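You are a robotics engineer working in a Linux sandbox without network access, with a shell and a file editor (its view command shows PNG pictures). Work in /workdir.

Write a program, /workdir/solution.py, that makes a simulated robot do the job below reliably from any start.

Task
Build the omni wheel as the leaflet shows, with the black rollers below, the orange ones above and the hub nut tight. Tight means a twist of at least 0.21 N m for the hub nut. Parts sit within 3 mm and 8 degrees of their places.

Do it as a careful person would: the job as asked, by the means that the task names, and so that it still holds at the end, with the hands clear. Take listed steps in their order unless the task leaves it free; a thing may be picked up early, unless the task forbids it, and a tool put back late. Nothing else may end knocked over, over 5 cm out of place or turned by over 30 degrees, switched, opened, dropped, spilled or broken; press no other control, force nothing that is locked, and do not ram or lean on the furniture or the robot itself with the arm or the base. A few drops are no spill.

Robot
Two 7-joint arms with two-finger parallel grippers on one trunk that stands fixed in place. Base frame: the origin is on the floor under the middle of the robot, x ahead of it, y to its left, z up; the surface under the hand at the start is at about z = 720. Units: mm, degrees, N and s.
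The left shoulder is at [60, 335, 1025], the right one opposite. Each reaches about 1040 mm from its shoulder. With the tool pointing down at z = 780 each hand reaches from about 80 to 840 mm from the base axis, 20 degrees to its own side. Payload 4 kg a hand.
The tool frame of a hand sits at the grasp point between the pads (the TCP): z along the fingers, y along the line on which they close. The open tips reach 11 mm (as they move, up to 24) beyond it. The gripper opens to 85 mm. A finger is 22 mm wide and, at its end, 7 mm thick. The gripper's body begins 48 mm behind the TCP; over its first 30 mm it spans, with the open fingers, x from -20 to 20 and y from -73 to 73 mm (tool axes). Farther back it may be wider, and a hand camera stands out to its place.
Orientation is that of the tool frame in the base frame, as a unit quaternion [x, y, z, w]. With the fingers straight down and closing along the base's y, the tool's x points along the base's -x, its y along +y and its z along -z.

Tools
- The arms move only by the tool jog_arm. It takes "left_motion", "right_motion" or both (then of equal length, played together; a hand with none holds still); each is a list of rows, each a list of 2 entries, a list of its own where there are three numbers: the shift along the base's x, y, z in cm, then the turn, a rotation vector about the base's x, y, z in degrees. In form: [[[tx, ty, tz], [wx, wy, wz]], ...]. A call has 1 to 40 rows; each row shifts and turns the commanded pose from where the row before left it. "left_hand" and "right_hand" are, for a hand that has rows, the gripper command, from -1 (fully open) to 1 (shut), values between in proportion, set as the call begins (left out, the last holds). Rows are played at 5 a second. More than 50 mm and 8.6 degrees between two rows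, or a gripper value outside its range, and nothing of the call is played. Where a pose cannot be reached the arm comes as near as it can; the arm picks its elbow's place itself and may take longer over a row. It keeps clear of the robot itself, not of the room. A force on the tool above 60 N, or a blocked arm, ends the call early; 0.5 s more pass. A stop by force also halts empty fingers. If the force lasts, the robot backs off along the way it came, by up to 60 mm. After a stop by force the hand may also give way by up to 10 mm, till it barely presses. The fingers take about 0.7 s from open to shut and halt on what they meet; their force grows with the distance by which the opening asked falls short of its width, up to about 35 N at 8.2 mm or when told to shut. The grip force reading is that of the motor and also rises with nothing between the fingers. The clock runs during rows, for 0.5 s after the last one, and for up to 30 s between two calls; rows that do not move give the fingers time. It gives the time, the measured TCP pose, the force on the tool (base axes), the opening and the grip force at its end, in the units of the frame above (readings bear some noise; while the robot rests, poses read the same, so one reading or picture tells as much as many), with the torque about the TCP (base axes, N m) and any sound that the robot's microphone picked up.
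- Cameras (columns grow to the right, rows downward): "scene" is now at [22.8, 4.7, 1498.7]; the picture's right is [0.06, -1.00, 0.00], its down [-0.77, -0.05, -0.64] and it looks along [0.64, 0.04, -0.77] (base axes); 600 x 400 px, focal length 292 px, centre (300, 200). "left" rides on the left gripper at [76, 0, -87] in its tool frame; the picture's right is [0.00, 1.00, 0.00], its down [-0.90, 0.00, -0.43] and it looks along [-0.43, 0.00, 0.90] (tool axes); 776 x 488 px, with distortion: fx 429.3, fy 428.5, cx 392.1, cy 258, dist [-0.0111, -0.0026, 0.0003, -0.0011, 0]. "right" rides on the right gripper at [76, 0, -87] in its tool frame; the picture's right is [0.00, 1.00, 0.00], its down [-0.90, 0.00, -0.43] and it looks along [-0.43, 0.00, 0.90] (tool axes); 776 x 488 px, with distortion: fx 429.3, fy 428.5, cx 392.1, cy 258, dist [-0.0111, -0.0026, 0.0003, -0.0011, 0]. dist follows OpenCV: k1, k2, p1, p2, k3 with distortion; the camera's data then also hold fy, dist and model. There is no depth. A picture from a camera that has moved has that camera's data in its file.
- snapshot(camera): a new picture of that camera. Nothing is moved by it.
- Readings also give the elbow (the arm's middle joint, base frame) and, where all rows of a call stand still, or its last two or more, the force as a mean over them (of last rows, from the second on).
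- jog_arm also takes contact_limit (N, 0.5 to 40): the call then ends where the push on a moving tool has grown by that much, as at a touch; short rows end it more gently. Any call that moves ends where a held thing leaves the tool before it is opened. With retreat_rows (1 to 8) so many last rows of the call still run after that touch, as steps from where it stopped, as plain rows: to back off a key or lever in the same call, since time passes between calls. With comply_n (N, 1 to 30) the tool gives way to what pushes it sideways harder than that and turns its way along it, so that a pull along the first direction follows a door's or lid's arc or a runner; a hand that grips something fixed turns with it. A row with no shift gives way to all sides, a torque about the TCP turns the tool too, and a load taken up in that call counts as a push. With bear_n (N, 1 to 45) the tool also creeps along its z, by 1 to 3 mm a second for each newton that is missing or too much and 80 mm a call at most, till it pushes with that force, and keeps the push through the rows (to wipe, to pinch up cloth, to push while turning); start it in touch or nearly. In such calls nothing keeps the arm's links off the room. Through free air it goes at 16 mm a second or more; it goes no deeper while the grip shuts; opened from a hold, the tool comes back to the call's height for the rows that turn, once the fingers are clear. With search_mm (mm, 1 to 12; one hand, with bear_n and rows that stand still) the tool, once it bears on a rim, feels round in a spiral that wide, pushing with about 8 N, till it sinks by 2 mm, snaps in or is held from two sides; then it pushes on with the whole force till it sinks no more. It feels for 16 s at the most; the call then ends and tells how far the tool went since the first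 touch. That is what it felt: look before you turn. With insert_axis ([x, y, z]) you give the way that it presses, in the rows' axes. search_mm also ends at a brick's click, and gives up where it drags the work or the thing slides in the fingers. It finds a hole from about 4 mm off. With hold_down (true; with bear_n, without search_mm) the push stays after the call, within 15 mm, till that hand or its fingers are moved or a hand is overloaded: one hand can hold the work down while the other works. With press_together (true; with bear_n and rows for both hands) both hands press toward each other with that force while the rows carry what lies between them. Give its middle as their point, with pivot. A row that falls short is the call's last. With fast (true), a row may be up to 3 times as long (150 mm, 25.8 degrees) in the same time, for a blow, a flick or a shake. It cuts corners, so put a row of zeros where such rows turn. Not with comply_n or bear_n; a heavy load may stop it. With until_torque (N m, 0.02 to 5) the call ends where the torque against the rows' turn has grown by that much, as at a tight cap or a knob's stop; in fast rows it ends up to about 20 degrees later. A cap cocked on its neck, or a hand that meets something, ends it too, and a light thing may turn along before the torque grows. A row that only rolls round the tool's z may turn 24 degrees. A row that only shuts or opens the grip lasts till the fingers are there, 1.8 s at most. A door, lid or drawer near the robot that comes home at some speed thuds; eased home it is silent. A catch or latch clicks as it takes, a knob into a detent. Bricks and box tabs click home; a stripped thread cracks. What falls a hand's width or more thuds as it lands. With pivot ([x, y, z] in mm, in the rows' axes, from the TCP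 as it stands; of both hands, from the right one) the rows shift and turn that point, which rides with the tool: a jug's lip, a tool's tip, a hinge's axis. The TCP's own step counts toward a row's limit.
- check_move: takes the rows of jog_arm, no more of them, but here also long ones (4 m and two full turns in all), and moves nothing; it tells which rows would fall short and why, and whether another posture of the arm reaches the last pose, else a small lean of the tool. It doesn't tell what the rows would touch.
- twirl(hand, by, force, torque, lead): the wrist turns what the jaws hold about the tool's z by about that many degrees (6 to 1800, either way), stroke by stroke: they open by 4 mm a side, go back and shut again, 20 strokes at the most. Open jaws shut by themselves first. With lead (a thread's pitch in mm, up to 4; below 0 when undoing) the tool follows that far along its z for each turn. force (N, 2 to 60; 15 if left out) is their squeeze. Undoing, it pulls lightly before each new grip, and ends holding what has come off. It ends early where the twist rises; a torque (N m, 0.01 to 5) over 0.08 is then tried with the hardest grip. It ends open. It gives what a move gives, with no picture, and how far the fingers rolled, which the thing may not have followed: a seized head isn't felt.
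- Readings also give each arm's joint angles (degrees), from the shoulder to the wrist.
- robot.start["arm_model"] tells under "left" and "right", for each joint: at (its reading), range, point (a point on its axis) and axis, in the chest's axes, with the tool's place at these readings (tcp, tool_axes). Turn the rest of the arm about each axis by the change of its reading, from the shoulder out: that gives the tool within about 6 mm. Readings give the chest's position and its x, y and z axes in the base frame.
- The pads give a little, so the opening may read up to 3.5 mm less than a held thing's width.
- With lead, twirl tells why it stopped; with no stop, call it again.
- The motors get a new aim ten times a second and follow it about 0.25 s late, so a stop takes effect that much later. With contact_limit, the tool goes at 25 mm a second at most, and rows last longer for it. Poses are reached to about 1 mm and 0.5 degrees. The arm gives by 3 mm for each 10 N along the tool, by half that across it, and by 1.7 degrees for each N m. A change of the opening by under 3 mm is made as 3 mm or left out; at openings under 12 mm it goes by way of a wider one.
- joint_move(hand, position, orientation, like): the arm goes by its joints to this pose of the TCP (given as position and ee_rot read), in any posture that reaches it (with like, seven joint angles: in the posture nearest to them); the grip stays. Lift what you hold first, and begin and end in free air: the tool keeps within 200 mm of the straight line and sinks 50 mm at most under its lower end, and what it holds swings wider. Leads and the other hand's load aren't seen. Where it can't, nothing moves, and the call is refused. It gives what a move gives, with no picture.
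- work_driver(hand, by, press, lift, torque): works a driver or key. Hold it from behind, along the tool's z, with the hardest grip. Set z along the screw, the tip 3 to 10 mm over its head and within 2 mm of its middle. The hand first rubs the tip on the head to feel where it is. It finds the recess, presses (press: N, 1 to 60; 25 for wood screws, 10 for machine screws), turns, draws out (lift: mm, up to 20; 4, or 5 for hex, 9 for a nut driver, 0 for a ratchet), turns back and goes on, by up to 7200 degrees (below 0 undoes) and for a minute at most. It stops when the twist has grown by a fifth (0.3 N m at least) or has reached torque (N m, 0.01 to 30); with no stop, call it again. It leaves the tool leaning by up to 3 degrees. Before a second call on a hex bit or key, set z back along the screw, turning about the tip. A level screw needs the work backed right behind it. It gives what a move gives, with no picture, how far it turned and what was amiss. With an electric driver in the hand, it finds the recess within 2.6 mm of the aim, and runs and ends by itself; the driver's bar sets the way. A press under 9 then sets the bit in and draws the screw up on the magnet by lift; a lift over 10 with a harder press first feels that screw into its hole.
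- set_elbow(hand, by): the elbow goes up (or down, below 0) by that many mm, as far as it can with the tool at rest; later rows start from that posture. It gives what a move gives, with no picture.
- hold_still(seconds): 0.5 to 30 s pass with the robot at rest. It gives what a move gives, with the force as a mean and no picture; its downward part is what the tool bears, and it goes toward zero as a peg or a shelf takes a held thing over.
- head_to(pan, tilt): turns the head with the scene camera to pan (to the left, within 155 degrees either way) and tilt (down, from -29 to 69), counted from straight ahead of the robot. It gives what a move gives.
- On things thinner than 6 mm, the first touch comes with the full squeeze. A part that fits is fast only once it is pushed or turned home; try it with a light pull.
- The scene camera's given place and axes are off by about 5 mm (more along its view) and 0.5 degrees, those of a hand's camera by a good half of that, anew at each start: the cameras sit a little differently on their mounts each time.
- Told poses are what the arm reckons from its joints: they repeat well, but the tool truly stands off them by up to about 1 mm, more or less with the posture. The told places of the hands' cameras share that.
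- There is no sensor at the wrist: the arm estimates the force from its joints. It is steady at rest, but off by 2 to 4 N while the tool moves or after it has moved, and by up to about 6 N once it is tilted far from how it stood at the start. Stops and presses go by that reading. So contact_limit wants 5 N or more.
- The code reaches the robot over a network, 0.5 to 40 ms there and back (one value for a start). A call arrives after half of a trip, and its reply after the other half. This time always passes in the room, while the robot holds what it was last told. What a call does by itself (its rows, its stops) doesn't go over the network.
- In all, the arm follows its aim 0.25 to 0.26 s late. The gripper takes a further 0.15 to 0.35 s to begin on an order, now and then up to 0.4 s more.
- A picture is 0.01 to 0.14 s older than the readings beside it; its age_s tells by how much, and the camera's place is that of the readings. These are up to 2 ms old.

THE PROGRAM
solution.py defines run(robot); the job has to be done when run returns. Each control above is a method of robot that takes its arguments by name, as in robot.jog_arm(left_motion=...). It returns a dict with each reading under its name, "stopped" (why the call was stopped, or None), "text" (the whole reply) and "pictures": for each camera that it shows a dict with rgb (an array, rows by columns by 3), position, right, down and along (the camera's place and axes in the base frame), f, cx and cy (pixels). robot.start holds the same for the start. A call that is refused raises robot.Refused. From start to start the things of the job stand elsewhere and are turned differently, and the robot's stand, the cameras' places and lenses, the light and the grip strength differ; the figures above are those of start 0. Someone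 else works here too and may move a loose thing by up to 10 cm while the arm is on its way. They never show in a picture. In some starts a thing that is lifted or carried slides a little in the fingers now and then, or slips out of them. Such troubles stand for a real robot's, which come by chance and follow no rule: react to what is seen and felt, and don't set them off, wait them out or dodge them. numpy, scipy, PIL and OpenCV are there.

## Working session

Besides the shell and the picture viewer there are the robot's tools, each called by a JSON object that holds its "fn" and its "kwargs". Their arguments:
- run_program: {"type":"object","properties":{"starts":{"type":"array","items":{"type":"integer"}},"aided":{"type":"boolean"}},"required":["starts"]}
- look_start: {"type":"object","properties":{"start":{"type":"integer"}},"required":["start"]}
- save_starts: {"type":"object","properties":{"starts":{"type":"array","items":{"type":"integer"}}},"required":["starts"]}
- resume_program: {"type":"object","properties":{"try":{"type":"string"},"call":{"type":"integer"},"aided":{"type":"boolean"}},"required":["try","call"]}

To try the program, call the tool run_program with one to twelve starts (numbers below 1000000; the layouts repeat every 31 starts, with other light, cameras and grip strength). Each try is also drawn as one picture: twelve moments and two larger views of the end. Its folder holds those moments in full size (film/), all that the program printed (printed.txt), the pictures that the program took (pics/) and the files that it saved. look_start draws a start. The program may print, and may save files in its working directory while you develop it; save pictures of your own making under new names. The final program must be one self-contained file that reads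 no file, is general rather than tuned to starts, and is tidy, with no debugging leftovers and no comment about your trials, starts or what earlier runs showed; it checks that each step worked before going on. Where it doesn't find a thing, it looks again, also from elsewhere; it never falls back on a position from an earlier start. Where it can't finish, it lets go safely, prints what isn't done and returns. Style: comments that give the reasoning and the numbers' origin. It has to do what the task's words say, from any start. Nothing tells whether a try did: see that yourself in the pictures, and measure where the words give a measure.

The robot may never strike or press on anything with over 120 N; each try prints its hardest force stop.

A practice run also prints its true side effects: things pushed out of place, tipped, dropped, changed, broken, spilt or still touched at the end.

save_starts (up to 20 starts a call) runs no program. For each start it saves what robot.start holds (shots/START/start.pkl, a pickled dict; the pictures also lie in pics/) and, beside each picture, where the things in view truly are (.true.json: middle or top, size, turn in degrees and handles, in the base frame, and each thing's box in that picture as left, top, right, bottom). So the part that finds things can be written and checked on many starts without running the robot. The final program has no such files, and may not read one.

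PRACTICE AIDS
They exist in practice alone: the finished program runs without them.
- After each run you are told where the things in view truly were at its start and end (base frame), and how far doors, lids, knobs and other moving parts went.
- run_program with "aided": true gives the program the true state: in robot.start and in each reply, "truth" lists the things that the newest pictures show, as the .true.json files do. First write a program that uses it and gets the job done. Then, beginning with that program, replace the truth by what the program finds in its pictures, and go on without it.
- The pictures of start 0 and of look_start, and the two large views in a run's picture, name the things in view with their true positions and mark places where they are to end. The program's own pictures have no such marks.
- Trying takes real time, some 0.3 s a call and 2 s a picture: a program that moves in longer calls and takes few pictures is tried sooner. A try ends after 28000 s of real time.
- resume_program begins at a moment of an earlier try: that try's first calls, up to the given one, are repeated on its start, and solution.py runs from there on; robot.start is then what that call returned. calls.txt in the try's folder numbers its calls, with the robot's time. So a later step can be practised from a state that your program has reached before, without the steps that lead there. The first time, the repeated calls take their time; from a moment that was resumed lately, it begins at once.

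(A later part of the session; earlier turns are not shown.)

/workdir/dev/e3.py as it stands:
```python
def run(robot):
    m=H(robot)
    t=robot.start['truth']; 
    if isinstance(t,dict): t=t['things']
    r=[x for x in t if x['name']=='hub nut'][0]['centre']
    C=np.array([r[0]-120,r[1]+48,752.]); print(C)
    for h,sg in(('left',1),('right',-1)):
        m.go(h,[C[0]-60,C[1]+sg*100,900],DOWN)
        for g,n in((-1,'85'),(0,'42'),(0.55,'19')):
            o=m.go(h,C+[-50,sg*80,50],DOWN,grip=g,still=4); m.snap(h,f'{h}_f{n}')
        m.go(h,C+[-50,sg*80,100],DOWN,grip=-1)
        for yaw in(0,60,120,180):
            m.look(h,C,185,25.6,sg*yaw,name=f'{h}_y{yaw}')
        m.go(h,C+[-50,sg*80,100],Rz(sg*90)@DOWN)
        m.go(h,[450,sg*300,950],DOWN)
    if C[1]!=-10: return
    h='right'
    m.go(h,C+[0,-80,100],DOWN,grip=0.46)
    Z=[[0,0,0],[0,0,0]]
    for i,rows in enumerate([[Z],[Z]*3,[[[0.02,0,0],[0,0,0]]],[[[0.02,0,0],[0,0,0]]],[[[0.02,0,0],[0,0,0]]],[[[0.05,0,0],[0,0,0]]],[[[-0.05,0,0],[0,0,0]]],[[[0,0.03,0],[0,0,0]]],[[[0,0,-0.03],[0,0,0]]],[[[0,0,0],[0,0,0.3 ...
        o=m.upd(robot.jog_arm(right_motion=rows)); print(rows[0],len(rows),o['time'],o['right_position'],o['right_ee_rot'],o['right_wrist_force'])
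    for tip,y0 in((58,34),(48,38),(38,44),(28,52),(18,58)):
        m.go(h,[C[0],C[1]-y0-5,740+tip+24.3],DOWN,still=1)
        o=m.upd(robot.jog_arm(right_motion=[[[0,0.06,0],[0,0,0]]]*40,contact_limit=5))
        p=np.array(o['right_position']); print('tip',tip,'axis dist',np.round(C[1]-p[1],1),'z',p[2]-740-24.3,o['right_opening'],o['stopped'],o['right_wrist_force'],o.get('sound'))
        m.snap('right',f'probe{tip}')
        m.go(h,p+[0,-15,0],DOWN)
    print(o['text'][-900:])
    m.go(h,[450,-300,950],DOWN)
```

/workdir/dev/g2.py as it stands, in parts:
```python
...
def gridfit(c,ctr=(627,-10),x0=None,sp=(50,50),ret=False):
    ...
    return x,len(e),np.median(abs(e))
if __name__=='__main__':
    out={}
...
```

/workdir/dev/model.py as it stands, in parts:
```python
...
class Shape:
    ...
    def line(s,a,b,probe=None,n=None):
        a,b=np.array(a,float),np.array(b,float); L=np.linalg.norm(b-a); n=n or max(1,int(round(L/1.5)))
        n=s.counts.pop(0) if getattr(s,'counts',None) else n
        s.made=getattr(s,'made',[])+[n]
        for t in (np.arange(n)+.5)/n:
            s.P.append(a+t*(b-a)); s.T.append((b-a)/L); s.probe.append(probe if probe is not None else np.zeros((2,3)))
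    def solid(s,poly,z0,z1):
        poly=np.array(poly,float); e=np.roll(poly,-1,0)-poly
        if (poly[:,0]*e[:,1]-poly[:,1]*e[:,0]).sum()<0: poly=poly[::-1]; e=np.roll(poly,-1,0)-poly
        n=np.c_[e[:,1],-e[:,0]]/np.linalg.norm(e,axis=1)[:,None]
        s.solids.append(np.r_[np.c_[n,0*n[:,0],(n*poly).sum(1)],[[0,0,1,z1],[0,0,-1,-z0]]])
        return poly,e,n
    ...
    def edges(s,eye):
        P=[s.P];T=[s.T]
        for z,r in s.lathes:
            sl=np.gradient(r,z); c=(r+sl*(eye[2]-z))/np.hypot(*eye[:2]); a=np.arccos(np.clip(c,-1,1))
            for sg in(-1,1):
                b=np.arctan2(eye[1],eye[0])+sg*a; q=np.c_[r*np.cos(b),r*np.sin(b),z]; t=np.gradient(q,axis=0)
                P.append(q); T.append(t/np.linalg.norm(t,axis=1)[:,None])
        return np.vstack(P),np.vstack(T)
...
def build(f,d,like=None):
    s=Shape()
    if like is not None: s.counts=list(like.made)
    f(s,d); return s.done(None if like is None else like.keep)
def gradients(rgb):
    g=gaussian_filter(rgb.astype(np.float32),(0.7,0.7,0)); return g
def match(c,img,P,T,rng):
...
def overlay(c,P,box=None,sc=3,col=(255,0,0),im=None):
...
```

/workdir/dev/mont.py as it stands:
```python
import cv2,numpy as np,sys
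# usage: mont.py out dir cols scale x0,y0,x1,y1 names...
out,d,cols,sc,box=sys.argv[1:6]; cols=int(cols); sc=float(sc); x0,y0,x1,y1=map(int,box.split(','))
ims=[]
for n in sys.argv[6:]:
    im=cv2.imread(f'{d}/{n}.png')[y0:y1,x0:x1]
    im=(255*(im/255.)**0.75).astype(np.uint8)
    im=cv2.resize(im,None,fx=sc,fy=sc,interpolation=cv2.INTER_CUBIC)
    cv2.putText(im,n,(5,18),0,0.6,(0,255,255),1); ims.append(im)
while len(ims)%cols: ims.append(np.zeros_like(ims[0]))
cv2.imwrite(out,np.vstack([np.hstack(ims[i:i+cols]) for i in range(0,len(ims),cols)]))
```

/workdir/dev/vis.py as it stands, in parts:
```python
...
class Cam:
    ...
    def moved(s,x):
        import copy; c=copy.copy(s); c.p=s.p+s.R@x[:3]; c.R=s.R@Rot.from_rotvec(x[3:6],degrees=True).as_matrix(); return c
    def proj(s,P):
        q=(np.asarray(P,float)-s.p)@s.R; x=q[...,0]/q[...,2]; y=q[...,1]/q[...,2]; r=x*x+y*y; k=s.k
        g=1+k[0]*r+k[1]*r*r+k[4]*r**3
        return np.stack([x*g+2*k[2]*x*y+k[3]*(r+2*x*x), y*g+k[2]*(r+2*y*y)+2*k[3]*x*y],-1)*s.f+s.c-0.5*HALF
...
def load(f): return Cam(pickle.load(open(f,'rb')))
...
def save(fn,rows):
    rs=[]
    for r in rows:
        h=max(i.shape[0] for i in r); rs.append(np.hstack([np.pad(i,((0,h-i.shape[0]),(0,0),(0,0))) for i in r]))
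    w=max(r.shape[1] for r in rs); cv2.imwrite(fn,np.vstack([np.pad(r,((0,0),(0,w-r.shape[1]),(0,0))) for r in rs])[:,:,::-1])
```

```bash
cd /workdir; head -12 runs/007_start8/printed.txt | cut -c1-150; cat > dev/f2.py <<'E'
import sys; sys.path.insert(0,'dev')
from model import *
from g2 import gridfit
def tipz(w): return 11+np.sqrt(57.5**2-(37-(85.4-w)/2)**2)-44
PAD=dict(hw=11,cr=5.5,tip=0,len=37.5,th=7.5,dw=0,lin=0)
def pads(w):
    def f(s,d):
        # part frame: x = tool x, y = tool z, z = -tool y
        t=tipz(w)+d['tip']+d['lin']*(85-w)/66; a=np.radians(np.linspace(0,90,6)); cr=d['cr']
        q=np.c_[d['hw']-cr+cr*np.cos(a),t-cr+cr*np.sin(a)]
        poly=np.r_[[(d['hw'],t-d['len'])],q,(q*[-1,1])[::-1],[(-d['hw'],t-d['len'])]]
        for sg in(1,-1):
            z0,z1=sg*(w/2+d['dw']),sg*(w/2+d['dw']+d['th'])
            s.solid(poly,*sorted([z0,z1]))
            for p0,p1 in zip(poly[3:-1],poly[4:]): s.line([*p0,z0],[*p1,z0])
            for p0,p1 in zip(poly[:3],poly[1:4]): s.line([*p0,z1],[*p1,z1])
            s.line([*(poly[3]),z0],[*poly[3],z1])
    return f
RP=np.array([[1,0,0],[0,0,-1],[0,1,0.]])
def fitpads(cams,D,x0=np.zeros(6),keys=(),prior=np.array([.1,.1,.1,3,3,3])):
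    x=x0.copy(); D=dict(D)
    for rng in(20,10,5,2.5,1.5):
        obs=[]
        for c in cams:
            cc=c.moved(x); p,R=c.d['tool']; R=R@RP; s=build(pads(c.d['opening']),D); P,T=s.edges((cc.p-p)@R)
            tg,n,w=match(cc,gradients(c.rgb),P@R.T+p,T@R.T,rng); obs.append((c,s,R,p,tg,n,w))
        def f(y):
            d=dict(D,**dict(zip(keys,y[6:])))
            return np.concatenate([w*((c.moved(y).proj((build(pads(c.d['opening']),d,s) if keys else s).P@R.T+p)-tg)*n).sum(1) for c,s,R,p,tg,n,w in obs]+[(y[:6]-x0)*prior])
        r=least_squares(f,np.r_[x,[D[k] for k in keys]],loss='soft_l1',f_scale=rng/5); x=r.x[:6]; D.update(zip(keys,r.x[6:]))
    return x,D,np.median(abs(r.fun))
if __name__=='__main__':
  for d,ctr in(('007_start8',(677.3,-10)),('007_start3',(677.3,40))):
    for h in('left','right'):
        xs=np.array([gridfit(load(f'runs/{d}/{h}_y{y}.pkl'),ctr)[0] for y in(0,60,120,180)]); g=xs.mean(0)
        print(d,h,'grid',g.round(2),'sd',xs.std(0).round(2))
        cams=[load(f'runs/{d}/{h}_f{n}.pkl') for n in(85,42,19)]
        x,D,e=fitpads(cams,PAD,g,keys=list(PAD),prior=np.array([.1,100,100,100,100,100]))
        print('   dims',x.round(2),{k:round(float(v),2) for k,v in D.items()},e.round(2))
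E
python3 dev/f2.py
```

```text
[642. -10. 752.]
right t 49.6 at [643.  -91.7 853.2] err [ 1.  -1.7  1.2] rot err [0.   0.   0.11] F [0.0, 1.6, -0.5] open 23.0 J [4.9, 60.8, -46.2, 57.0, 40.5, 76.1, 
[[0, 0, 0], [0, 0, 0]] 1 51.1 [642.7, -89.5, 851.4] [-0.001, 1.0, 0.0, 0.0] [0.9, 0.0, -0.5]
[[0, 0, 0], [0, 0, 0]] 3 52.2 [642.8, -89.7, 851.8] [-0.001, 1.0, 0.0, 0.0] [0.9, 0.1, -0.5]
[[0.02, 0, 0], [0, 0, 0]] 1 52.9 [642.8, -89.7, 851.7] [-0.001, 1.0, 0.0, 0.0] [0.9, 0.1, -0.5]
[[0.02, 0, 0], [0, 0, 0]] 1 53.6 [642.8, -89.7, 851.7] [-0.001, 1.0, 0.0, 0.0] [0.9, 0.2, -0.6]
[[0.02, 0, 0], [0, 0, 0]] 1 54.3 [642.8, -89.7, 851.7] [-0.001, 1.0, 0.0, 0.0] [0.9, 0.1, -0.5]
[[0.05, 0, 0], [0, 0, 0]] 1 55.0 [643.8, -89.5, 852.0] [-0.001, 1.0, 0.0, 0.0] [0.8, 0.9, -0.8]
[[-0.05, 0, 0], [0, 0, 0]] 1 55.7 [643.8, -89.6, 851.9] [-0.001, 1.0, 0.0, 0.0] [0.9, 0.9, -0.9]
[[0, 0.03, 0], [0, 0, 0]] 1 56.4 [643.8, -89.6, 852.0] [-0.001, 1.0, 0.0, 0.0] [0.9, 0.8, -0.8]
[[0, 0, -0.03], [0, 0, 0]] 1 57.1 [643.8, -89.6, 852.0] [-0.001, 1.0, 0.0, 0.0] [0.8, 0.9, -0.8]
[[0, 0, 0], [0, 0, 0.3]] 1 57.9 [642.5, -89.9, 851.9] [-0.005, 1.0, 0.0, 0.0] [0.9, 1.1, -0.4]
007_start8 left grid [-1.15 -0.37  8.65  0.42  0.03  0.13] sd [0.68 1.16 0.51 0.11 0.12 0.05]
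   dims [-0.77 -0.37  8.66  0.3   0.03  0.13] {'hw': 10.56, 'cr': 2.76, 'tip': 0.0, 'len': 66.84, 'th': 6.95, 'dw': 0.18, 'lin': 0.41} 0.01
007_start8 right grid [-1.52  3.32 -2.98  0.03 -0.45 -0.01] sd [0.28 0.43 0.37 0.07 0.1  0.05]Traceback (most recent call last):
  File "/workdir/dev/f2.py", line 38, in <module>
    x,D,e=fitpads(cams,PAD,g,keys=list(PAD),prior=np.array([.1,100,100,100,100,100]))
          ~~~~~~~^^^^^^^^^^^^^^^^^^^^^^^^^^^^^^^^^^^^^^^^^^^^^^^^^^^^^^^^^^^^^^^^^^^^
  File "/workdir/dev/f2.py", line 26, in fitpads
    tg,n,w=match(cc,gradients(c.rgb),P@R.T+p,T@R.T,rng); obs.append((c,s,R,p,tg,n,w))
           ~~~~~^^^^^^^^^^^^^^^^^^^^^^^^^^^^^^^^^^^^^^^
  File "/workdir/dev/model.py", line 110, in match
    v=cv2.remap(img,Q[...,0].reshape(len(P),-1),Q[...,1].reshape(len(P),-1),cv2.INTER_CUBIC,borderMode=cv2.BORDER_REPLICATE).reshape(len(P),len(s),3,3).mean(2)
      ~~~~~~~~~^^^^^^^^^^^^^^^^^^^^^^^^^^^^^^^^^^^^^^^^^^^^^^^^^^^^^^^^^^^^^^^^^^^^^^^^^^^^^^^^^^^^^^^^^^^^^^^^^^^^^^^^^^^^^
cv2.error: OpenCV(4.12.0) /io/opencv/modules/imgproc/src/imgwarp.cpp:1713: error: (-215:Assertion failed) dst.cols < SHRT_MAX && dst.rows < SHRT_MAX && src.cols < SHRT_MAX && src.rows < SHRT_MAX in function 'remap'
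```

```bash
cd /workdir; python3 - <<'E'
import re
s=open('dev/f2.py').read()
s=s.replace("for rng in(20,10,5,2.5,1.5):","for rng in rngs:").replace("prior=np.array([.1,.1,.1,3,3,3])):","prior=np.array([.1,.1,.1,3,3,3]),rngs=(5,3,2,1.5)):")
s=s.replace("keys=list(PAD),prior=np.array([.1,100,100,100,100,100]))","keys=['hw','cr','tip','th','dw','lin'],prior=np.array([.1,100,100,100,100,100]))\n        ims.append(np.vstack([overlay(c.moved(x),build(pads(c.d['opening']),D).P@(c.d['tool'][1]@RP).T+c.d['tool'][0],box=np.array([0,280,776,488]),sc=1) for c in cams[::2]]))")
s=s.replace("if __name__=='__main__':","if __name__=='__main__':\n  ims=[]")+"  save('pics/a.png',[ims[:2],ims[2:]])\n"
open('dev/f2.py','w').write(s)
E
python3 dev/f2.py; python3 dev/mont.py pics/b.png runs/007_start8 4 1.1 300,130,640,440 probe58 probe48 probe38 probe18
```

```text
007_start8 left grid [-1.15 -0.37  8.65  0.42  0.03  0.13] sd [0.68 1.16 0.51 0.11 0.12 0.05]
   dims [-0.76 -0.37  8.66  0.42  0.03  0.13] {'hw': 12.28, 'cr': 6.83, 'tip': 0.81, 'len': 37.5, 'th': 6.24, 'dw': 0.41, 'lin': 0.48} 0.39
007_start8 right grid [-1.52  3.32 -2.98  0.03 -0.45 -0.01] sd [0.28 0.43 0.37 0.07 0.1  0.05]
   dims [-1.9   3.32 -2.98  0.04 -0.45 -0.28] {'hw': 10.83, 'cr': 4.55, 'tip': -0.24, 'len': 37.5, 'th': 6.6, 'dw': 0.02, 'lin': -0.34} 0.42
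007_start3 left grid [-0.26 -0.68 -3.16 -0.1  -0.24  0.35] sd [0.37 0.25 0.31 0.07 0.02 0.02]
   dims [ 0.42 -0.68 -3.16 -0.08 -0.24  0.35] {'hw': 10.9, 'cr': 5.61, 'tip': -0.89, 'len': 37.5, 'th': 6.57, 'dw': 0.03, 'lin': 0.53} 0.31
007_start3 right grid [ 0.93  0.53 -2.91 -0.34 -0.04 -0.15] sd [0.48 0.77 0.28 0.09 0.11 0.05]
   dims [ 0.66  0.53 -2.91 -0.34 -0.04 -0.1 ] {'hw': 10.98, 'cr': 5.74, 'tip': 1.04, 'len': 37.5, 'th': 6.57, 'dw': 0.15, 'lin': 0.22} 0.34
```

View /workdir/pics/a.png

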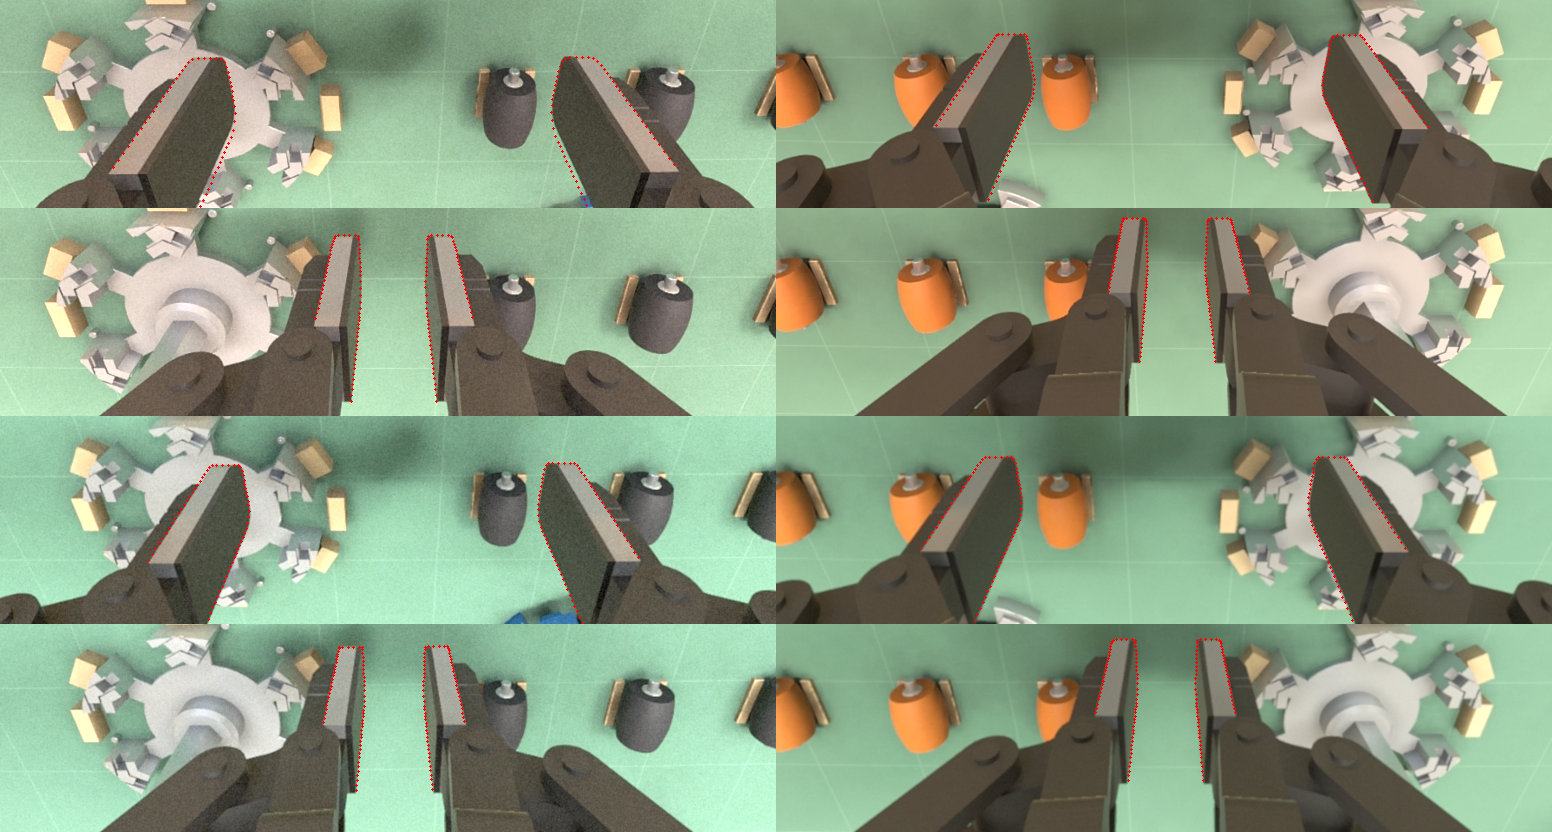

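View /workdir/pics/b.png

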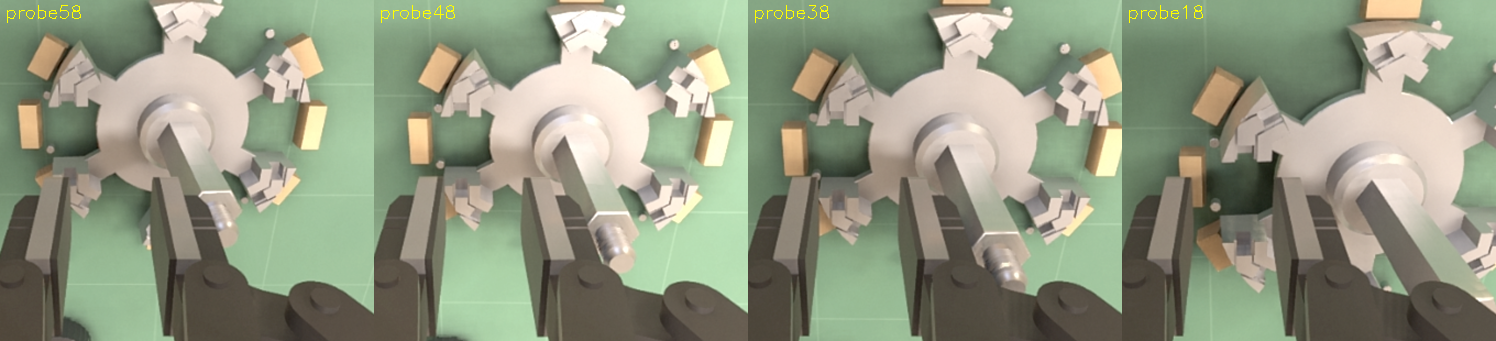

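```bash
mkdir -p /workdir/src; cd /workdir; cat > src/p0_head.py <<'E'
"""Builds the omni wheel of the leaflet with two arms.

Units are mm, degrees, N and s; poses are 4 x 4 matrices in the base frame.
"""
import cv2
import numpy as np
from scipy.spatial.transform import Rotation

E
cat > src/p1_shapes.py <<'E'

# ---------------------------------------------------------------- poses

def turn(axis, degrees):
    """Pose that turns about the x, y or z axis."""
    return pose(rotation=Rotation.from_euler(axis, degrees, degrees=True).as_matrix())


def pose(position=(0, 0, 0), rotation=np.eye(3)):
    result = np.eye(4)
    result[:3, :3], result[:3, 3] = rotation, position
    return result


def shift(x=0.0, y=0.0, z=0.0):
    return pose((x, y, z))


def spin(vector):
    """Rotation matrix of a rotation vector in degrees."""
    return Rotation.from_rotvec(vector, degrees=True).as_matrix()


def turn_between(start, end):
    """Rotation vector (base axes, degrees) from one pose's orientation to another's."""
    return Rotation.from_matrix(end[:3, :3] @ start[:3, :3].T).as_rotvec(degrees=True)


def apply(frame, points):
    return np.asarray(points, float) @ frame[:3, :3].T + frame[:3, 3]


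def azimuth(vector):
    return np.degrees(np.arctan2(vector[1], vector[0]))


def wrap(angle, period=360.0):
    return (angle + period / 2) % period - period / 2


def tilt(frame):
    return np.degrees(np.arccos(np.clip(frame[2, 2], -1, 1)))


inv = np.linalg.inv
norm = np.linalg.norm


# ---------------------------------------------------------------- shapes

def ring(radius, corners, first=0.0):
    angles = np.radians(first + np.arange(corners) * 360 / corners)
    return radius * np.c_[np.cos(angles), np.sin(angles)]


def hexagon(across_flats):
    return ring(across_flats / np.sqrt(3), 6, 30)


def oblong(x0, x1, y0, y1):
    return np.array([(x0, y0), (x1, y0), (x1, y1), (x0, y1)], float)


def turned(polygon, degrees):
    return np.asarray(polygon, float) @ turn("z", degrees)[:2, :2].T


class Shape:
    """A union of convex prisms along z, with points sampled on the edges that a camera sees."""

    SPACING = 1.5  # between edge samples: about 5 px at working distance

    def __init__(self):
        self.solids, self.samples, self.lathes = [], [], []

    def line(self, start, end, sides=np.zeros((2, 3))):
        """An edge; `sides` are the two directions off it, to test whether it is buried."""
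        start, end = np.array(start, float), np.array(end, float)
        length = norm(end - start)
        count = max(1, round(length / self.SPACING))
        for t in (np.arange(count) + 0.5) / count:
            self.samples.append([start + t * (end - start), (end - start) / length, *sides])

    def outline(self, polygon, z):
        for start, end in zip(polygon, np.roll(polygon, -1, 0)):
            self.line([*start, z], [*end, z])

    def solid(self, polygon, z0, z1):
        """A prism that hides things but has no edges of its own."""
        polygon = np.array(polygon, float)
        if cv2.contourArea(polygon.astype(np.float32), True) < 0:
            polygon = polygon[::-1]
        sides = np.roll(polygon, -1, 0) - polygon
        normals = np.c_[sides[:, 1], -sides[:, 0], np.zeros(len(sides))] / norm(sides, axis=1)[:, None]
        walls = np.c_[normals, (normals[:, :2] * polygon).sum(1)]
        self.solids.append(np.r_[walls, [[0, 0, 1, z1], [0, 0, -1, -z0]]])
        return polygon, sides, normals

    def prism(self, polygon, z0, z1):
        polygon, sides, normals = self.solid(polygon, z0, z1)
        for i, corner in enumerate(polygon):
            for z in (z0, z1):
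                self.line([*corner, z], [*(corner + sides[i]), z], [normals[i], (0, 0, 1)])
            if normals[i] @ normals[i - 1] < 0.9:  # a real corner, not a step along a curve
                off = inv([normals[i, :2], normals[i - 1, :2]]).T
                self.line([*corner, z0], [*corner, z1], np.c_[off, [0, 0]])

    def cylinder(self, radius, z0, z1, corners=48):
        self.prism(ring(radius, corners), z0, z1)
        heights = np.linspace(z0 + 0.7, z1 - 0.7, max(2, round((z1 - z0) / self.SPACING)))
        self.lathes.append((heights, np.full(len(heights), radius)))

    def finish(self):
        """Drops edges that lie inside the union or on a flat face of it."""
        self.planes = np.vstack(self.solids).astype(np.float32)
        self.first = np.cumsum([0] + [len(solid) for solid in self.solids[:-1]])
        points, tangents, one, other = np.array(self.samples, float).reshape(-1, 4, 3).transpose(1, 0, 2)
        filled = sum((self.distance(points + 0.25 * (a * one + b * other)) < 0.02).astype(int)
                     for a in (-1, 1) for b in (-1, 1))
        real = (filled % 2 == 1) | ~one.any(1)
        self.points, self.tangents = points[real], tangents[real]
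        return self

    def distance(self, points):
        """A lower bound of each point's distance from the shape; below zero inside."""
        beyond = points @ self.planes[:, :3].T - self.planes[:, 3]
        return np.maximum.reduceat(beyond, self.first, axis=1).min(1)

    def hides(self, points, eye):
        """Which lines of sight from the points to the eye run through the shape."""
        normals = self.planes[:, :3].T
        room = self.planes[:, 3] - 0.15 - points.astype(np.float32) @ normals  # 0.15: not by their own face
        rate = (eye - points).astype(np.float32) @ normals
        rate[rate == 0] = 1e-9
        crossing = room / rate
        enter = np.maximum.reduceat(np.where(rate < 0, crossing, 0), self.first, axis=1)
        leave = np.minimum.reduceat(np.where(rate > 0, crossing, 1), self.first, axis=1)
        return (leave > np.maximum(enter, 0)).any(1)

    def edges(self, eye):
        """Edge samples and tangents, with the outlines of round faces as seen from the eye."""
        points, tangents = [self.points], [self.tangents]
        for z, radius in self.lathes:
            cosine = (radius + np.gradient(radius, z) * (eye[2] - z)) / np.hypot(*eye[:2])
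            if abs(cosine).max() < 1:
                for side in (-1, 1):
                    angle = np.arctan2(eye[1], eye[0]) + side * np.arccos(cosine)
                    contour = np.c_[radius * np.cos(angle), radius * np.sin(angle), z]
                    along = np.gradient(contour, axis=0)
                    points.append(contour)
                    tangents.append(along / norm(along, axis=1)[:, None])
        return np.vstack(points), np.vstack(tangents)


# The kit's dimensions were measured in close pictures from all sides, scaled by the
# mat's 50 mm grid; they are good to about 0.1 mm. Each part has its origin in the middle
# of its underside and a flat of its hexagon toward x; a roller has its axle along z.
SLOT_RADIUS = 40.0                        # of the rollers' axles from the wheel's axis
HALF_GAP, RIM, POST_INSIDE = 13.6, 48.6, 33.0
BASE_HEIGHT, MIDDLE_HEIGHT, COVER_HEIGHT, COLLAR_HEIGHT, NUT_HEIGHT = 14.4, 24.6, 15.9, 8.6, 13.8
SHAFT_TOP, STUD_TOP = 61.6, 73.5
SLOT_DEPTH = 5.5
ROLLER_RADIUS, PIN_RADIUS = 9.6, 1.5
HUB_RADIUS, COLLAR_RADIUS, NUT_RADIUS = 14.0, 15.9, 15.8
TAN30 = np.tan(np.radians(30))


def on_rim(across):
    return np.sqrt(RIM ** 2 - across ** 2), across


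def add_posts(shape, first_gap, z0, z1):
    """Six posts, each with two slots; drawn per half post as (radial, across the gap)."""
    inner, outer, back = 37.6, 42.4, 18.6
    halves = [([(POST_INSIDE, HALF_GAP), (inner, HALF_GAP), (inner, inner * TAN30),
                (POST_INSIDE, POST_INSIDE * TAN30)], z1),
              ([(outer, HALF_GAP), on_rim(HALF_GAP), on_rim(18.7), (outer, 23.75)], z1),
              ([(inner, back), (outer, back), (outer, 23.75), on_rim(RIM / 2), (inner, inner * TAN30)], z1),
              (oblong(inner, outer, HALF_GAP, back), z1 - SLOT_DEPTH)]
    for gap in range(first_gap, 360, 60):
        for side in (1, -1):
            for polygon, top in halves:
                shape.prism(turned(np.array(polygon) * [1, side], gap), z0, top)


def add_spokes(shape, first, length, z0, z1):
    for angle in range(first, 360, 60):
        shape.prism(turned(oblong(25, length, -5.5, 5.5), angle), z0, z1)


def add_caps(shape, first):
    """The six feet with which a plate closes the slots below it."""
    half = 30 - np.degrees(np.arcsin(HALF_GAP / RIM))
    arc = [turned((RIM, 0), angle) for angle in np.linspace(-half, half, 6)]
    corner = turned((POST_INSIDE, HALF_GAP), -30)
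    for angle in range(first, 360, 60):
        shape.prism(turned([corner, *arc, corner * [1, -1]], angle), 0, 6.9)


def base_shape():
    shape = Shape()
    shape.cylinder(29.45, 0, 3.7, 96)
    shape.cylinder(HUB_RADIUS, 3.7, 12.6)
    shape.solid(ring(12.3, 24), 12.6, BASE_HEIGHT)  # the hub's chamfered top
    shape.prism(hexagon(14), BASE_HEIGHT, SHAFT_TOP)
    shape.cylinder(3.2, SHAFT_TOP, STUD_TOP, 16)
    add_spokes(shape, 0, 36, 0, 3.7)
    add_posts(shape, 30, 0, BASE_HEIGHT)
    return shape.finish()


def jig_shape():
    """The wooden blocks round the base: one behind each post, and one in two of the gaps."""
    shape = Shape()
    for angle in range(0, 360, 60):
        shape.prism(turned(oblong(50.2, 58.3, -7.05, 7.05), angle), 0, 7)
    for angle in (90, 270):
        shape.prism(turned(oblong(51.4, 58.3, -9.1, 9.1), angle), 0, 7)
    return shape.finish()


def plate_shape(height, disc_top, first_cap):
    shape = Shape()
    shape.cylinder(29.45, 7, disc_top, 96)
    shape.cylinder(HUB_RADIUS, 0, height)
    shape.outline(hexagon(14.5), height)
    add_spokes(shape, first_cap, 46, 6.9, disc_top)
    add_caps(shape, first_cap)
    return shape


def middle_shape():
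    shape = plate_shape(MIDDLE_HEIGHT, 10.6, 0)
    add_spokes(shape, 30, 36, 7, 10.6)
    add_posts(shape, 0, 10.2, MIDDLE_HEIGHT)
    return shape.finish()


def ring_shape(radius, height, hole):
    shape = Shape()
    shape.cylinder(radius, 0, height)
    shape.outline(hole, height)
    return shape.finish()


def roller_shape():
    shape = Shape()
    half, end_radius = 13.0, 7.9
    z = np.linspace(-half, half, 19)
    radius = ROLLER_RADIUS - (ROLLER_RADIUS - end_radius) * (z / half) ** 2
    for i in range(0, 18, 3):
        shape.solid(ring(min(radius[i], radius[i + 3]), 24), max(z[i] - 0.2, -half), min(z[i + 3] + 0.2, half))
    shape.lathes.append((z[1:-1], radius[1:-1]))
    for side in (1, -1):
        shape.outline(ring(end_radius, 32), side * half)
        shape.cylinder(PIN_RADIUS, *sorted([side * half, side * 18.0]), 12)
    return shape.finish()


BASE, JIG, MIDDLE, ROLLER = base_shape(), jig_shape(), middle_shape(), roller_shape()
COVER = plate_shape(COVER_HEIGHT, 9.6, 30).finish()
COLLAR = ring_shape(COLLAR_RADIUS, COLLAR_HEIGHT, hexagon(14.5))
NUT = ring_shape(NUT_RADIUS, NUT_HEIGHT, ring(4.0, 16))


def tip_reach(opening):
    """How far the fingertips stand beyond the TCP: they swing on links of 57.5 mm, from 11 to 24."""
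    return np.sqrt(57.5 ** 2 - (opening / 2 - 5.7) ** 2) - 33.0


def pad_shape(opening):
    """Both pads (22 x 37.5 x 6.6, round corners), and the pose of that drawing in the tool frame."""
    shape, tip = Shape(), tip_reach(opening)
    corner = [(5.5, tip - 5.5) + turned((5.5, 0), angle) for angle in np.linspace(0, 90, 6)]
    face = np.array([(11, tip - 37.5), *corner, *(np.array(corner)[::-1] * [-1, 1]), (-11, tip - 37.5)])
    for side in (1, -1):
        inside, rubber, outside = (side * (opening / 2 + depth) for depth in (0, 1.25, 6.55))
        shape.solid(face, *sorted([inside, outside]))
        for start, end in zip(face[3:-1], face[4:]):
            shape.line([*start, inside], [*end, inside])
        for start, end in zip(face[:3], face[1:4]):
            shape.line([*start, outside], [*end, outside])
        shape.line([*face[0], rubber], [*face[1], rubber])
        shape.line([*face[0], rubber], [*face[0], outside])
        shape.line([*face[3], inside], [*face[3], outside])
    return shape.finish(), turn("x", 90)


def finger_shape(opening):
    """The room that the fingers and their links take up, and that drawing's pose in the tool frame."""
    shape, tip = Shape(), tip_reach(opening)
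    # Half width, then corners as (outward from the pad's face, back from the tip).
    pieces = [(11.0, [(0, 0), (7.5, 0), (7.5, 37.5), (0, 37.5)]),
              (7.5, [(7, 6), (13, 7), (16, 35), (7, 37.5)]),
              (13.5, [(0, 37.5), (16, 35), (31, 46), (32, 52), (0, 52)]),
              (19.5, [(-1, 39), (13, 39), (13, 100), (-1, 100)]),
              (13.5, [(12, 52), (32, 52), (52, 90), (12, 100)])]
    for side in (1, -1):
        for half, corners in pieces:
            shape.solid([(tip - back, side * (opening / 2 + out)) for out, back in corners], -half, half)
    return shape.finish(), turn("y", -90)

E
cat > src/p2_vision.py <<'E'

# ---------------------------------------------------------------- pictures

class View:
    """A picture and the camera that took it; `mount` corrects the camera's told pose."""

    def __init__(self, picture, mount=np.eye(4), tool=None, opening=None):
        self.rgb = np.ascontiguousarray(picture["rgb"])
        self.smooth = cv2.GaussianBlur(self.rgb.astype(np.float32), (0, 0), 0.7)
        axes = Rotation.from_matrix(np.c_[picture["right"], picture["down"], picture["along"]])
        self.told = pose(picture["position"], axes.as_matrix())
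        self.frame = self.told @ mount
        self.focal = np.array([picture["f"], picture.get("fy", picture["f"])])
        self.centre = np.array([picture["cx"], picture["cy"]]) - 0.5  # pixel middles are whole numbers here
        self.dist = np.array(picture.get("dist", np.zeros(5)), float)
        self.tool, self.opening = tool, opening
        self.fingers = []
        if tool is not None:
            shape, drawn = finger_shape(opening)
            self.fingers = [(shape, tool @ drawn)]
        self._slopes = None

    @property
    def eye(self):
        return self.frame[:3, 3]

    def project(self, points):
        local = (np.asarray(points, float) - self.eye) @ self.frame[:3, :3]
        depth = np.maximum(local[..., 2], 1.0)
        x, y = local[..., 0] / depth, local[..., 1] / depth
        k1, k2, p1, p2, k3 = self.dist
        r2 = np.minimum(x * x + y * y, 2.0)  # the lens model holds within the picture only
        gain = 1 + r2 * (k1 + r2 * (k2 + r2 * k3))
        return np.stack([x * gain + 2 * p1 * x * y + p2 * (r2 + 2 * x * x),
                         y * gain + p1 * (r2 + 2 * y * y) + 2 * p2 * x * y], -1) * self.focal + self.centre

    def on_level(self, pixels, z):
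        """Where the pixels' rays meet the level plane at height z."""
        matrix = np.array([[self.focal[0], 0, self.centre[0]], [0, self.focal[1], self.centre[1]], [0, 0, 1]])
        flat = cv2.undistortPoints(np.array(pixels, float).reshape(-1, 1, 2), matrix, self.dist).reshape(-1, 2)
        rays = np.c_[flat, np.ones(len(flat))] @ self.frame[:3, :3].T
        return self.eye + rays * ((z - self.eye[2]) / np.minimum(rays[:, 2], -1e-3))[:, None]

    def within(self, pixels, margin=4):
        size = np.array(self.rgb.shape[1::-1])
        return ((pixels > margin) & (pixels < size - 1 - margin)).all(-1)

    def hidden(self, points, bodies):
        result = np.zeros(len(points), bool)
        for shape, frame in bodies:
            back = inv(frame)
            result[~result] = shape.hides(apply(back, points[~result]), apply(back, self.eye))
        return result

    def visible_edges(self, bodies, screens):
        """Edge samples of the bodies in plain sight, with the edges' normals in the picture."""
        points, tangents = [], []
        for shape, frame in bodies:
            local, along = shape.edges(apply(inv(frame), self.eye))
            points.append(apply(frame, local))
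            tangents.append(along @ frame[:3, :3].T)
        points, tangents = np.vstack(points), np.vstack(tangents)
        pixels = self.project(points)
        along = self.project(points + tangents) - pixels
        length = norm(along, axis=1)
        keep = self.within(pixels) & (length > 0.3 * np.median(length))  # not seen end on
        keep[keep] = ~self.hidden(points[keep], bodies + screens)
        return points[keep], along[keep, ::-1] * [1, -1] / length[keep, None]

    def nearest_edges(self, pixels, normals, reach):
        """Offset (px) along each normal to the best colour step within reach, and a weight for it."""
        steps = np.arange(-reach - 1.5, reach + 1.51, 0.5)
        sideways = normals[:, ::-1] * [1, -1]
        spots = (pixels[:, None, None] + normals[:, None, None] * steps[:, None, None]
                 + sideways[:, None, None] * np.array([-1.2, 0, 1.2])[:, None])
        spots = spots.reshape(len(pixels), -1, 2).astype(np.float32)
        colours = cv2.remap(self.smooth, spots, None, cv2.INTER_CUBIC, borderMode=cv2.BORDER_REPLICATE)
        colours = colours.reshape(len(pixels), len(steps), 3, 3).mean(2)
        slope = norm(colours[:, 2:] - colours[:, :-2], axis=2)
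        before, here, after, steps = slope[:, :-2], slope[:, 1:-1], slope[:, 2:], steps[2:-2]
        merit = np.where((here >= before) & (here > after), np.sqrt(here) * np.exp(-(steps / reach) ** 2), 0)
        best = np.arange(len(pixels)), merit.argmax(1)
        bend = np.minimum(before[best] - 2 * here[best] + after[best], -1e-6)
        offsets = steps[best[1]] + np.clip(0.25 * (before[best] - after[best]) / bend, -0.25, 0.25)
        # Grain makes steps of up to 3 levels a pixel; from 13 on it is surely an edge.
        return offsets, np.clip((here[best] - 3) / 10, 0, 1) * (merit[best] > 0)

    def edge_strength(self, pixels, normals):
        """Blurred, saturating strength (0 to 1) of edges across the normals, for coarse searches."""
        if self._slopes is None:
            dx, dy = (cv2.Sobel(self.smooth, -1, *order, scale=1 / 8) for order in ((1, 0), (0, 1)))
            total = norm(np.sqrt(dx ** 2 + dy ** 2), axis=2)
            across = [norm(dx * np.cos(angle) + dy * np.sin(angle), axis=2) for angle in np.arange(8) * np.pi / 8]
            self._slopes = np.stack([cv2.GaussianBlur(np.clip((total - 2) / 10, 0, 1) * (slope / (total + 1e-6)) ** 4,
                                                      (0, 0), 1.0) for slope in across])
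        layer = np.round(np.arctan2(normals[:, 1], normals[:, 0]) / np.pi * 8).astype(int) % 8
        spots = np.clip(np.round(pixels).astype(int), 0, np.array(self.rgb.shape[1::-1]) - 1)
        return self._slopes[layer, spots[..., 1], spots[..., 0]]


def placed(parts, frame):
    return [(shape, frame @ relative) for shape, relative in parts]


def alone(shape):
    return [(shape, np.eye(4))]


def search(view, parts, frame, moves, turns=(0,), screens=()):
    """Tries the parts' edges at all moves (n x 3) and turns about the vertical: best (score, pose)."""
    best = 0.0, frame
    for angle in turns:
        trial = pose(frame[:3, 3], (turn("z", angle) @ frame)[:3, :3])
        points, normals = view.visible_edges(placed(parts, trial), list(screens))
        if len(points) < 20:
            continue
        stride = 1 + len(points) // 300
        scores = view.edge_strength(view.project(points[::stride] + moves[:, None]), normals[::stride]).mean(1)
        if scores.max() > best[0]:
            best = scores.max(), shift(*moves[scores.argmax()]) @ trial
    return best


def grid(*spans, step):
    axes = [np.arange(-round(span / step), round(span / step) + 1) * step for span in spans]
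    return np.stack(np.meshgrid(*axes), -1).reshape(-1, len(spans))


def fit(views, parts, frame, spread, screens=(), reaches=(4, 2.5, 1.5, 1.5), expected=None, axes=np.eye(3)):
    """Lays the edges of rigidly joined parts onto those in the pictures.

    `spread` is how far the pose may be expected to differ from `expected` (else from the first
    guess): three shifts and three turns along `axes`. Returns the pose and the share of the
    visible edges that were found within a pixel.
    """
    expected = frame if expected is None else expected
    stiffness = np.diag(1 / np.array(spread, float) ** 2)
    share = 0.0
    for reach in reaches:
        rows, offsets, weights = [], [], []
        for view in views:
            points, normals = view.visible_edges(placed(parts, frame), list(screens))
            if len(points) < 12:
                continue
            pixels = view.project(points)
            offset, weight = view.nearest_edges(pixels, normals, reach)
            motions = [*axes.T, *(np.cross(np.radians(axis), points - frame[:3, 3]) for axis in axes.T)]
            rows.append(np.stack([((view.project(points + 0.01 * motion) - pixels) * normals).sum(1) / 0.01
                                  for motion in motions], 1))
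            offsets.append(offset)
            weights.append(weight)
        if not rows:
            return frame, 0.0
        rows, offsets, weights = np.vstack(rows), np.concatenate(offsets), np.concatenate(weights)
        strayed = np.r_[(frame[:3, 3] - expected[:3, 3]) @ axes, turn_between(expected, frame) @ axes]
        step = np.zeros(6)
        for _ in range(8):
            # Neighbouring samples err together, so each counts as good to one pixel only.
            robust = weights / (1 + ((offsets - rows @ step) / (reach / 3)) ** 2)
            step = np.linalg.solve(rows.T @ (rows * robust[:, None]) + stiffness,
                                   rows.T @ (robust * offsets) - stiffness @ strayed)
        share = np.mean((abs(offsets - rows @ step) < 1) * np.minimum(3 * weights, 1))
        frame = pose(frame[:3, 3] + axes @ step[:3], spin(axes @ step[3:]) @ frame[:3, :3])
    return frame, share


def find_mount(views):
    """Corrects a hand camera's told pose by where its own open pads show in the pictures.

    Each view is treated as if taken from the same tool pose, so that only the pads agree.
    """
    for view in views:
        view.frame = inv(view.tool) @ view.told
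    pads = [[pad_shape(view.opening)] for view in views]
    # A camera is told to sit about 3 mm off, more along its view: search four times that.
    moves = (grid(9, 9, 0, step=0.6)[:, None] + grid(0, 0, 13, step=1.3)).reshape(-1, 3) @ views[0].frame[:3, :3].T
    scores = 0
    for view, parts in zip(views, pads):
        points, normals = view.visible_edges(parts, [])
        scores = scores + np.concatenate([view.edge_strength(view.project(points[::2] + some[:, None]), normals[::2]).mean(1)
                                          for some in np.array_split(moves, 20)])
    seen, share = fit(views, pads[0], shift(*moves[scores.argmax()]), (20, 20, 20, 0.15, 0.15, 0.15))
    nominal = views[0].frame
    return inv(nominal) @ inv(seen) @ nominal, share

E
cat > dev/lib.py <<'E'
import pickle,glob,sys,os
exec(open('/workdir/src/p0_head.py').read()+open('/workdir/src/p1_shapes.py').read()+open('/workdir/src/p2_vision.py').read())
np.set_printoptions(suppress=True,linewidth=170,precision=2)
def loadv(fn,mount=np.eye(4)):
    d=pickle.load(open(fn,'rb')); t=d['tool']
    if t is not None and len(t)==2: t=pose(t[0],t[1])
    if 'mount' in d and mount is np.eye: mount=d['mount']
    return View(d,mount,t,d['opening'])
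def six(T): return np.r_[T[:3,3],Rotation.from_matrix(T[:3,:3]).as_rotvec(degrees=True)]
def draw(v,groups,screens=(),sc=2,box=None,label=''):
    uvs=[v.project(v.visible_edges(g,list(screens))[0]) for g in groups]
    if box is None:
        a=np.vstack(uvs); box=np.r_[np.clip(a.min(0)-15,0,None),np.minimum(a.max(0)+15,[776,488])].astype(int)
    box=np.array(box); im=v.rgb[box[1]:box[3],box[0]:box[2]].astype(float); im=(255*np.clip(im/np.percentile(im,99.5),0,1)**.75).astype(np.uint8)
    im=cv2.resize(im,None,fx=sc,fy=sc,interpolation=cv2.INTER_CUBIC)
    for uv,col in zip(uvs,[(255,0,0),(255,255,0),(0,255,255),(255,0,255)]*3):
        for p in (uv-box[:2]+.5)*sc-.5:
            if sc>=2: cv2.circle(im,(int(round(p[0])),int(round(p[1]))),1,col,-1)
            elif 0<=p[0]<im.shape[1]-1 and 0<=p[1]<im.shape[0]-1: im[int(round(p[1])),int(round(p[0]))]=col
    cv2.putText(im,label,(4,14),0,0.5,(255,255,0),1)
    return im
def save(fn,rows):
    rs=[]
    for r in rows:
        h=max(i.shape[0] for i in r); rs.append(np.hstack([np.pad(i,((0,h-i.shape[0]),(0,0),(0,0))) for i in r]))
    w=max(r.shape[1] for r in rs); cv2.imwrite(fn,np.vstack([np.pad(r,((0,0),(0,w-r.shape[1]),(0,0))) for r in rs])[:,:,::-1])
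E
cat > dev/t1.py <<'E'
import sys; sys.path.insert(0,'dev')
from lib import *
import time
ims=[]
for d,g in(('007_start8/left',[-1.15,-.37,8.65,.42,.03,.13]),('007_start8/right',[-1.52,3.32,-2.98,.03,-.45,-.01]),('007_start3/left',[-.26,-.68,-3.16,-.1,-.24,.35]),('007_start3/right',[.93,.53,-2.91,-.34,-.04,-.15])):
    G=pose(g[:3],spin(g[3:])); tipcam=np.array([0,26,120.])
    for names in (['f85','y0'],['y60','y120'],['y180'],['f42'],['f19']):
        vs=[loadv(f'runs/{d}_{n}.pkl') for n in names]; t=time.time(); M,sh=find_mount(vs)
        print(d,names,six(M),'at tips vs grid',apply(M,tipcam)-apply(G,tipcam),round(sh,2),round(time.time()-t,1))
        if names[0]=='f85':
            v=loadv(f'runs/{d}_f85.pkl',M); s,dr=pad_shape(v.opening); ims.append(draw(v,[[(s,v.tool@dr)]],sc=1.9,box=(70,300,270,488)))
    if d=='007_start8/right':
        M=find_mount([loadv(f'runs/{d}_{n}.pkl') for n in ['f85','y0']])[0]
        for n in(58,48,38,28,18):
            v=loadv(f'runs/007_start8/probe{n}.pkl',M)
            best=max((fit([v],alone(BASE),shift(642,-10+dy,740)@shift(0,45,0)@turn('x',-a)@shift(0,-45,0),(5,)*6,v.fingers,(6,4,3,2,1.5,1.5)) for a in(0,1.5,3,4.5,6) for dy in(0,1.5)),key=lambda r:r[1])
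            F=inv(v.tool)@best[0]; q=apply(F,[(0,-8.1,SHAFT_TOP),(0,-3.2,STUD_TOP)])
            print('  probe',n,six(best[0]),round(best[1],2),'hex,stud (out,back)',np.c_[q[:,1]-v.opening/2,tip_reach(v.opening)-q[:,2]].tolist().__repr__()[:0],np.c_[q[:,1]-v.opening/2,tip_reach(v.opening)-q[:,2]].ravel())
save('pics/a.png',[ims])
E
python3 dev/t1.py
```

```text
007_start8/left ['f85', 'y0'] [-0.96  0.36  9.84  0.08  0.04  0.01] at tips vs grid [0.26 1.45 1.04] 0.81 0.4
007_start8/left ['y60', 'y120'] [-1.06 -0.74  9.25  0.05 -0.06  0.14] at tips vs grid [-0.1   0.41  0.44] 0.75 0.4
007_start8/left ['y180'] [ 0.07 -1.18  8.73  0.15  0.12  0.22] at tips vs grid [ 1.38 -0.24 -0.04] 0.94 0.2
007_start8/left ['f42'] [-0.73  0.11  9.42  0.05  0.01  0.11] at tips vs grid [0.39 1.25 0.61] 0.92 0.2
007_start8/left ['f19'] [-0.7   0.34 10.27  0.08 -0.01  0.06] at tips vs grid [0.39 1.44 1.46] 0.81 0.2
007_start8/right ['f85', 'y0'] [-2.    3.24 -2.45 -0.02 -0.24 -0.19] at tips vs grid [0.03 0.04 0.51] 0.89 0.4
007_start8/right ['y60', 'y120'] [-2.42  3.54 -2.28  0.05 -0.19 -0.07] at tips vs grid [-0.33  0.18  0.71] 0.85 0.4
007_start8/right ['y180'] [-2.6   3.68 -1.99  0.03 -0.14 -0.07] at tips vs grid [-0.41  0.36  1.  ] 0.95 0.2
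007_start8/right ['f42'] [-2.52  2.97 -2.87 -0.04 -0.18 -0.13] at tips vs grid [-0.39 -0.22  0.08] 0.91 0.2
007_start8/right ['f19'] [-2.36  3.26 -1.68 -0.01 -0.2  -0.09] at tips vs grid [-0.29  0.02  1.28] 0.93 0.2
  probe 58 [642.4   -8.82 742.42  -3.43   0.11   0.23] 0.84 hex,stud (out,back)  [ 8.78  5.42 14.39 17.01]
  probe 48 [642.22  -8.62 740.13  -0.42   0.06   0.29] 0.84 hex,stud (out,back)  [12.86 13.17 17.82 25.04]
  probe 38 [642.47  -8.59 739.54   0.14   0.06   0.25] 0.85 hex,stud (out,back)  [13.77 22.95 18.59 34.88]
  probe 28 [642.47  -8.77 739.66   0.18   0.01   0.27] 0.84 hex,stud (out,back)  [20.84 32.14 25.7  44.06]
  probe 18 [642.42  -8.95 742.45  -2.95  -0.21   0.21] 0.86 hex,stud (out,back)  [26.82 45.26 32.37 56.87]
007_start3/left ['f85', 'y0'] [-0.43 -1.17 -2.4  -0.02 -0.    0.19] at tips vs grid [ 0.4  -0.65  0.8 ] 0.99 0.3
007_start3/left ['y60', 'y120'] [-0.21  0.05 -1.93 -0.01  0.03  0.14] at tips vs grid [0.7  0.55 1.27] 0.58 0.3
007_start3/left ['y180'] [-0.94 -0.15 -2.14 -0.03  0.02  0.15] at tips vs grid [-0.04  0.38  1.05] 0.99 0.2
007_start3/left ['f42'] [-0.12 -0.93 -2.42 -0.01  0.02  0.12] at tips vs grid [ 0.79 -0.44  0.78] 0.96 0.2
007_start3/left ['f19'] [-0.16 -0.47 -1.58  0.04 -0.04  0.1 ] at tips vs grid [ 0.62 -0.08  1.64] 0.91 0.2
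007_start3/right ['f85', 'y0'] [ 0.37  1.54 -3.11 -0.05  0.02 -0.15] at tips vs grid [-0.44  0.4  -0.07] 0.96 0.4
007_start3/right ['y60', 'y120'] [ 0.69  1.24 -3.32 -0.14 -0.05 -0.18] at tips vs grid [-0.25  0.3  -0.32] 0.98 0.3
007_start3/right ['y180'] [ 0.7   1.12 -3.37 -0.11 -0.02 -0.1 ] at tips vs grid [-0.21  0.11 -0.36] 0.99 0.2
007_start3/right ['f42'] [ 0.64  1.7  -3.14 -0.04  0.01 -0.04] at tips vs grid [-0.24  0.54 -0.09] 0.97 0.2
007_start3/right ['f19'] [ 0.67  1.97 -1.96  0.03 -0.   -0.08] at tips vs grid [-0.22  0.67  1.12] 0.98 0.2
```

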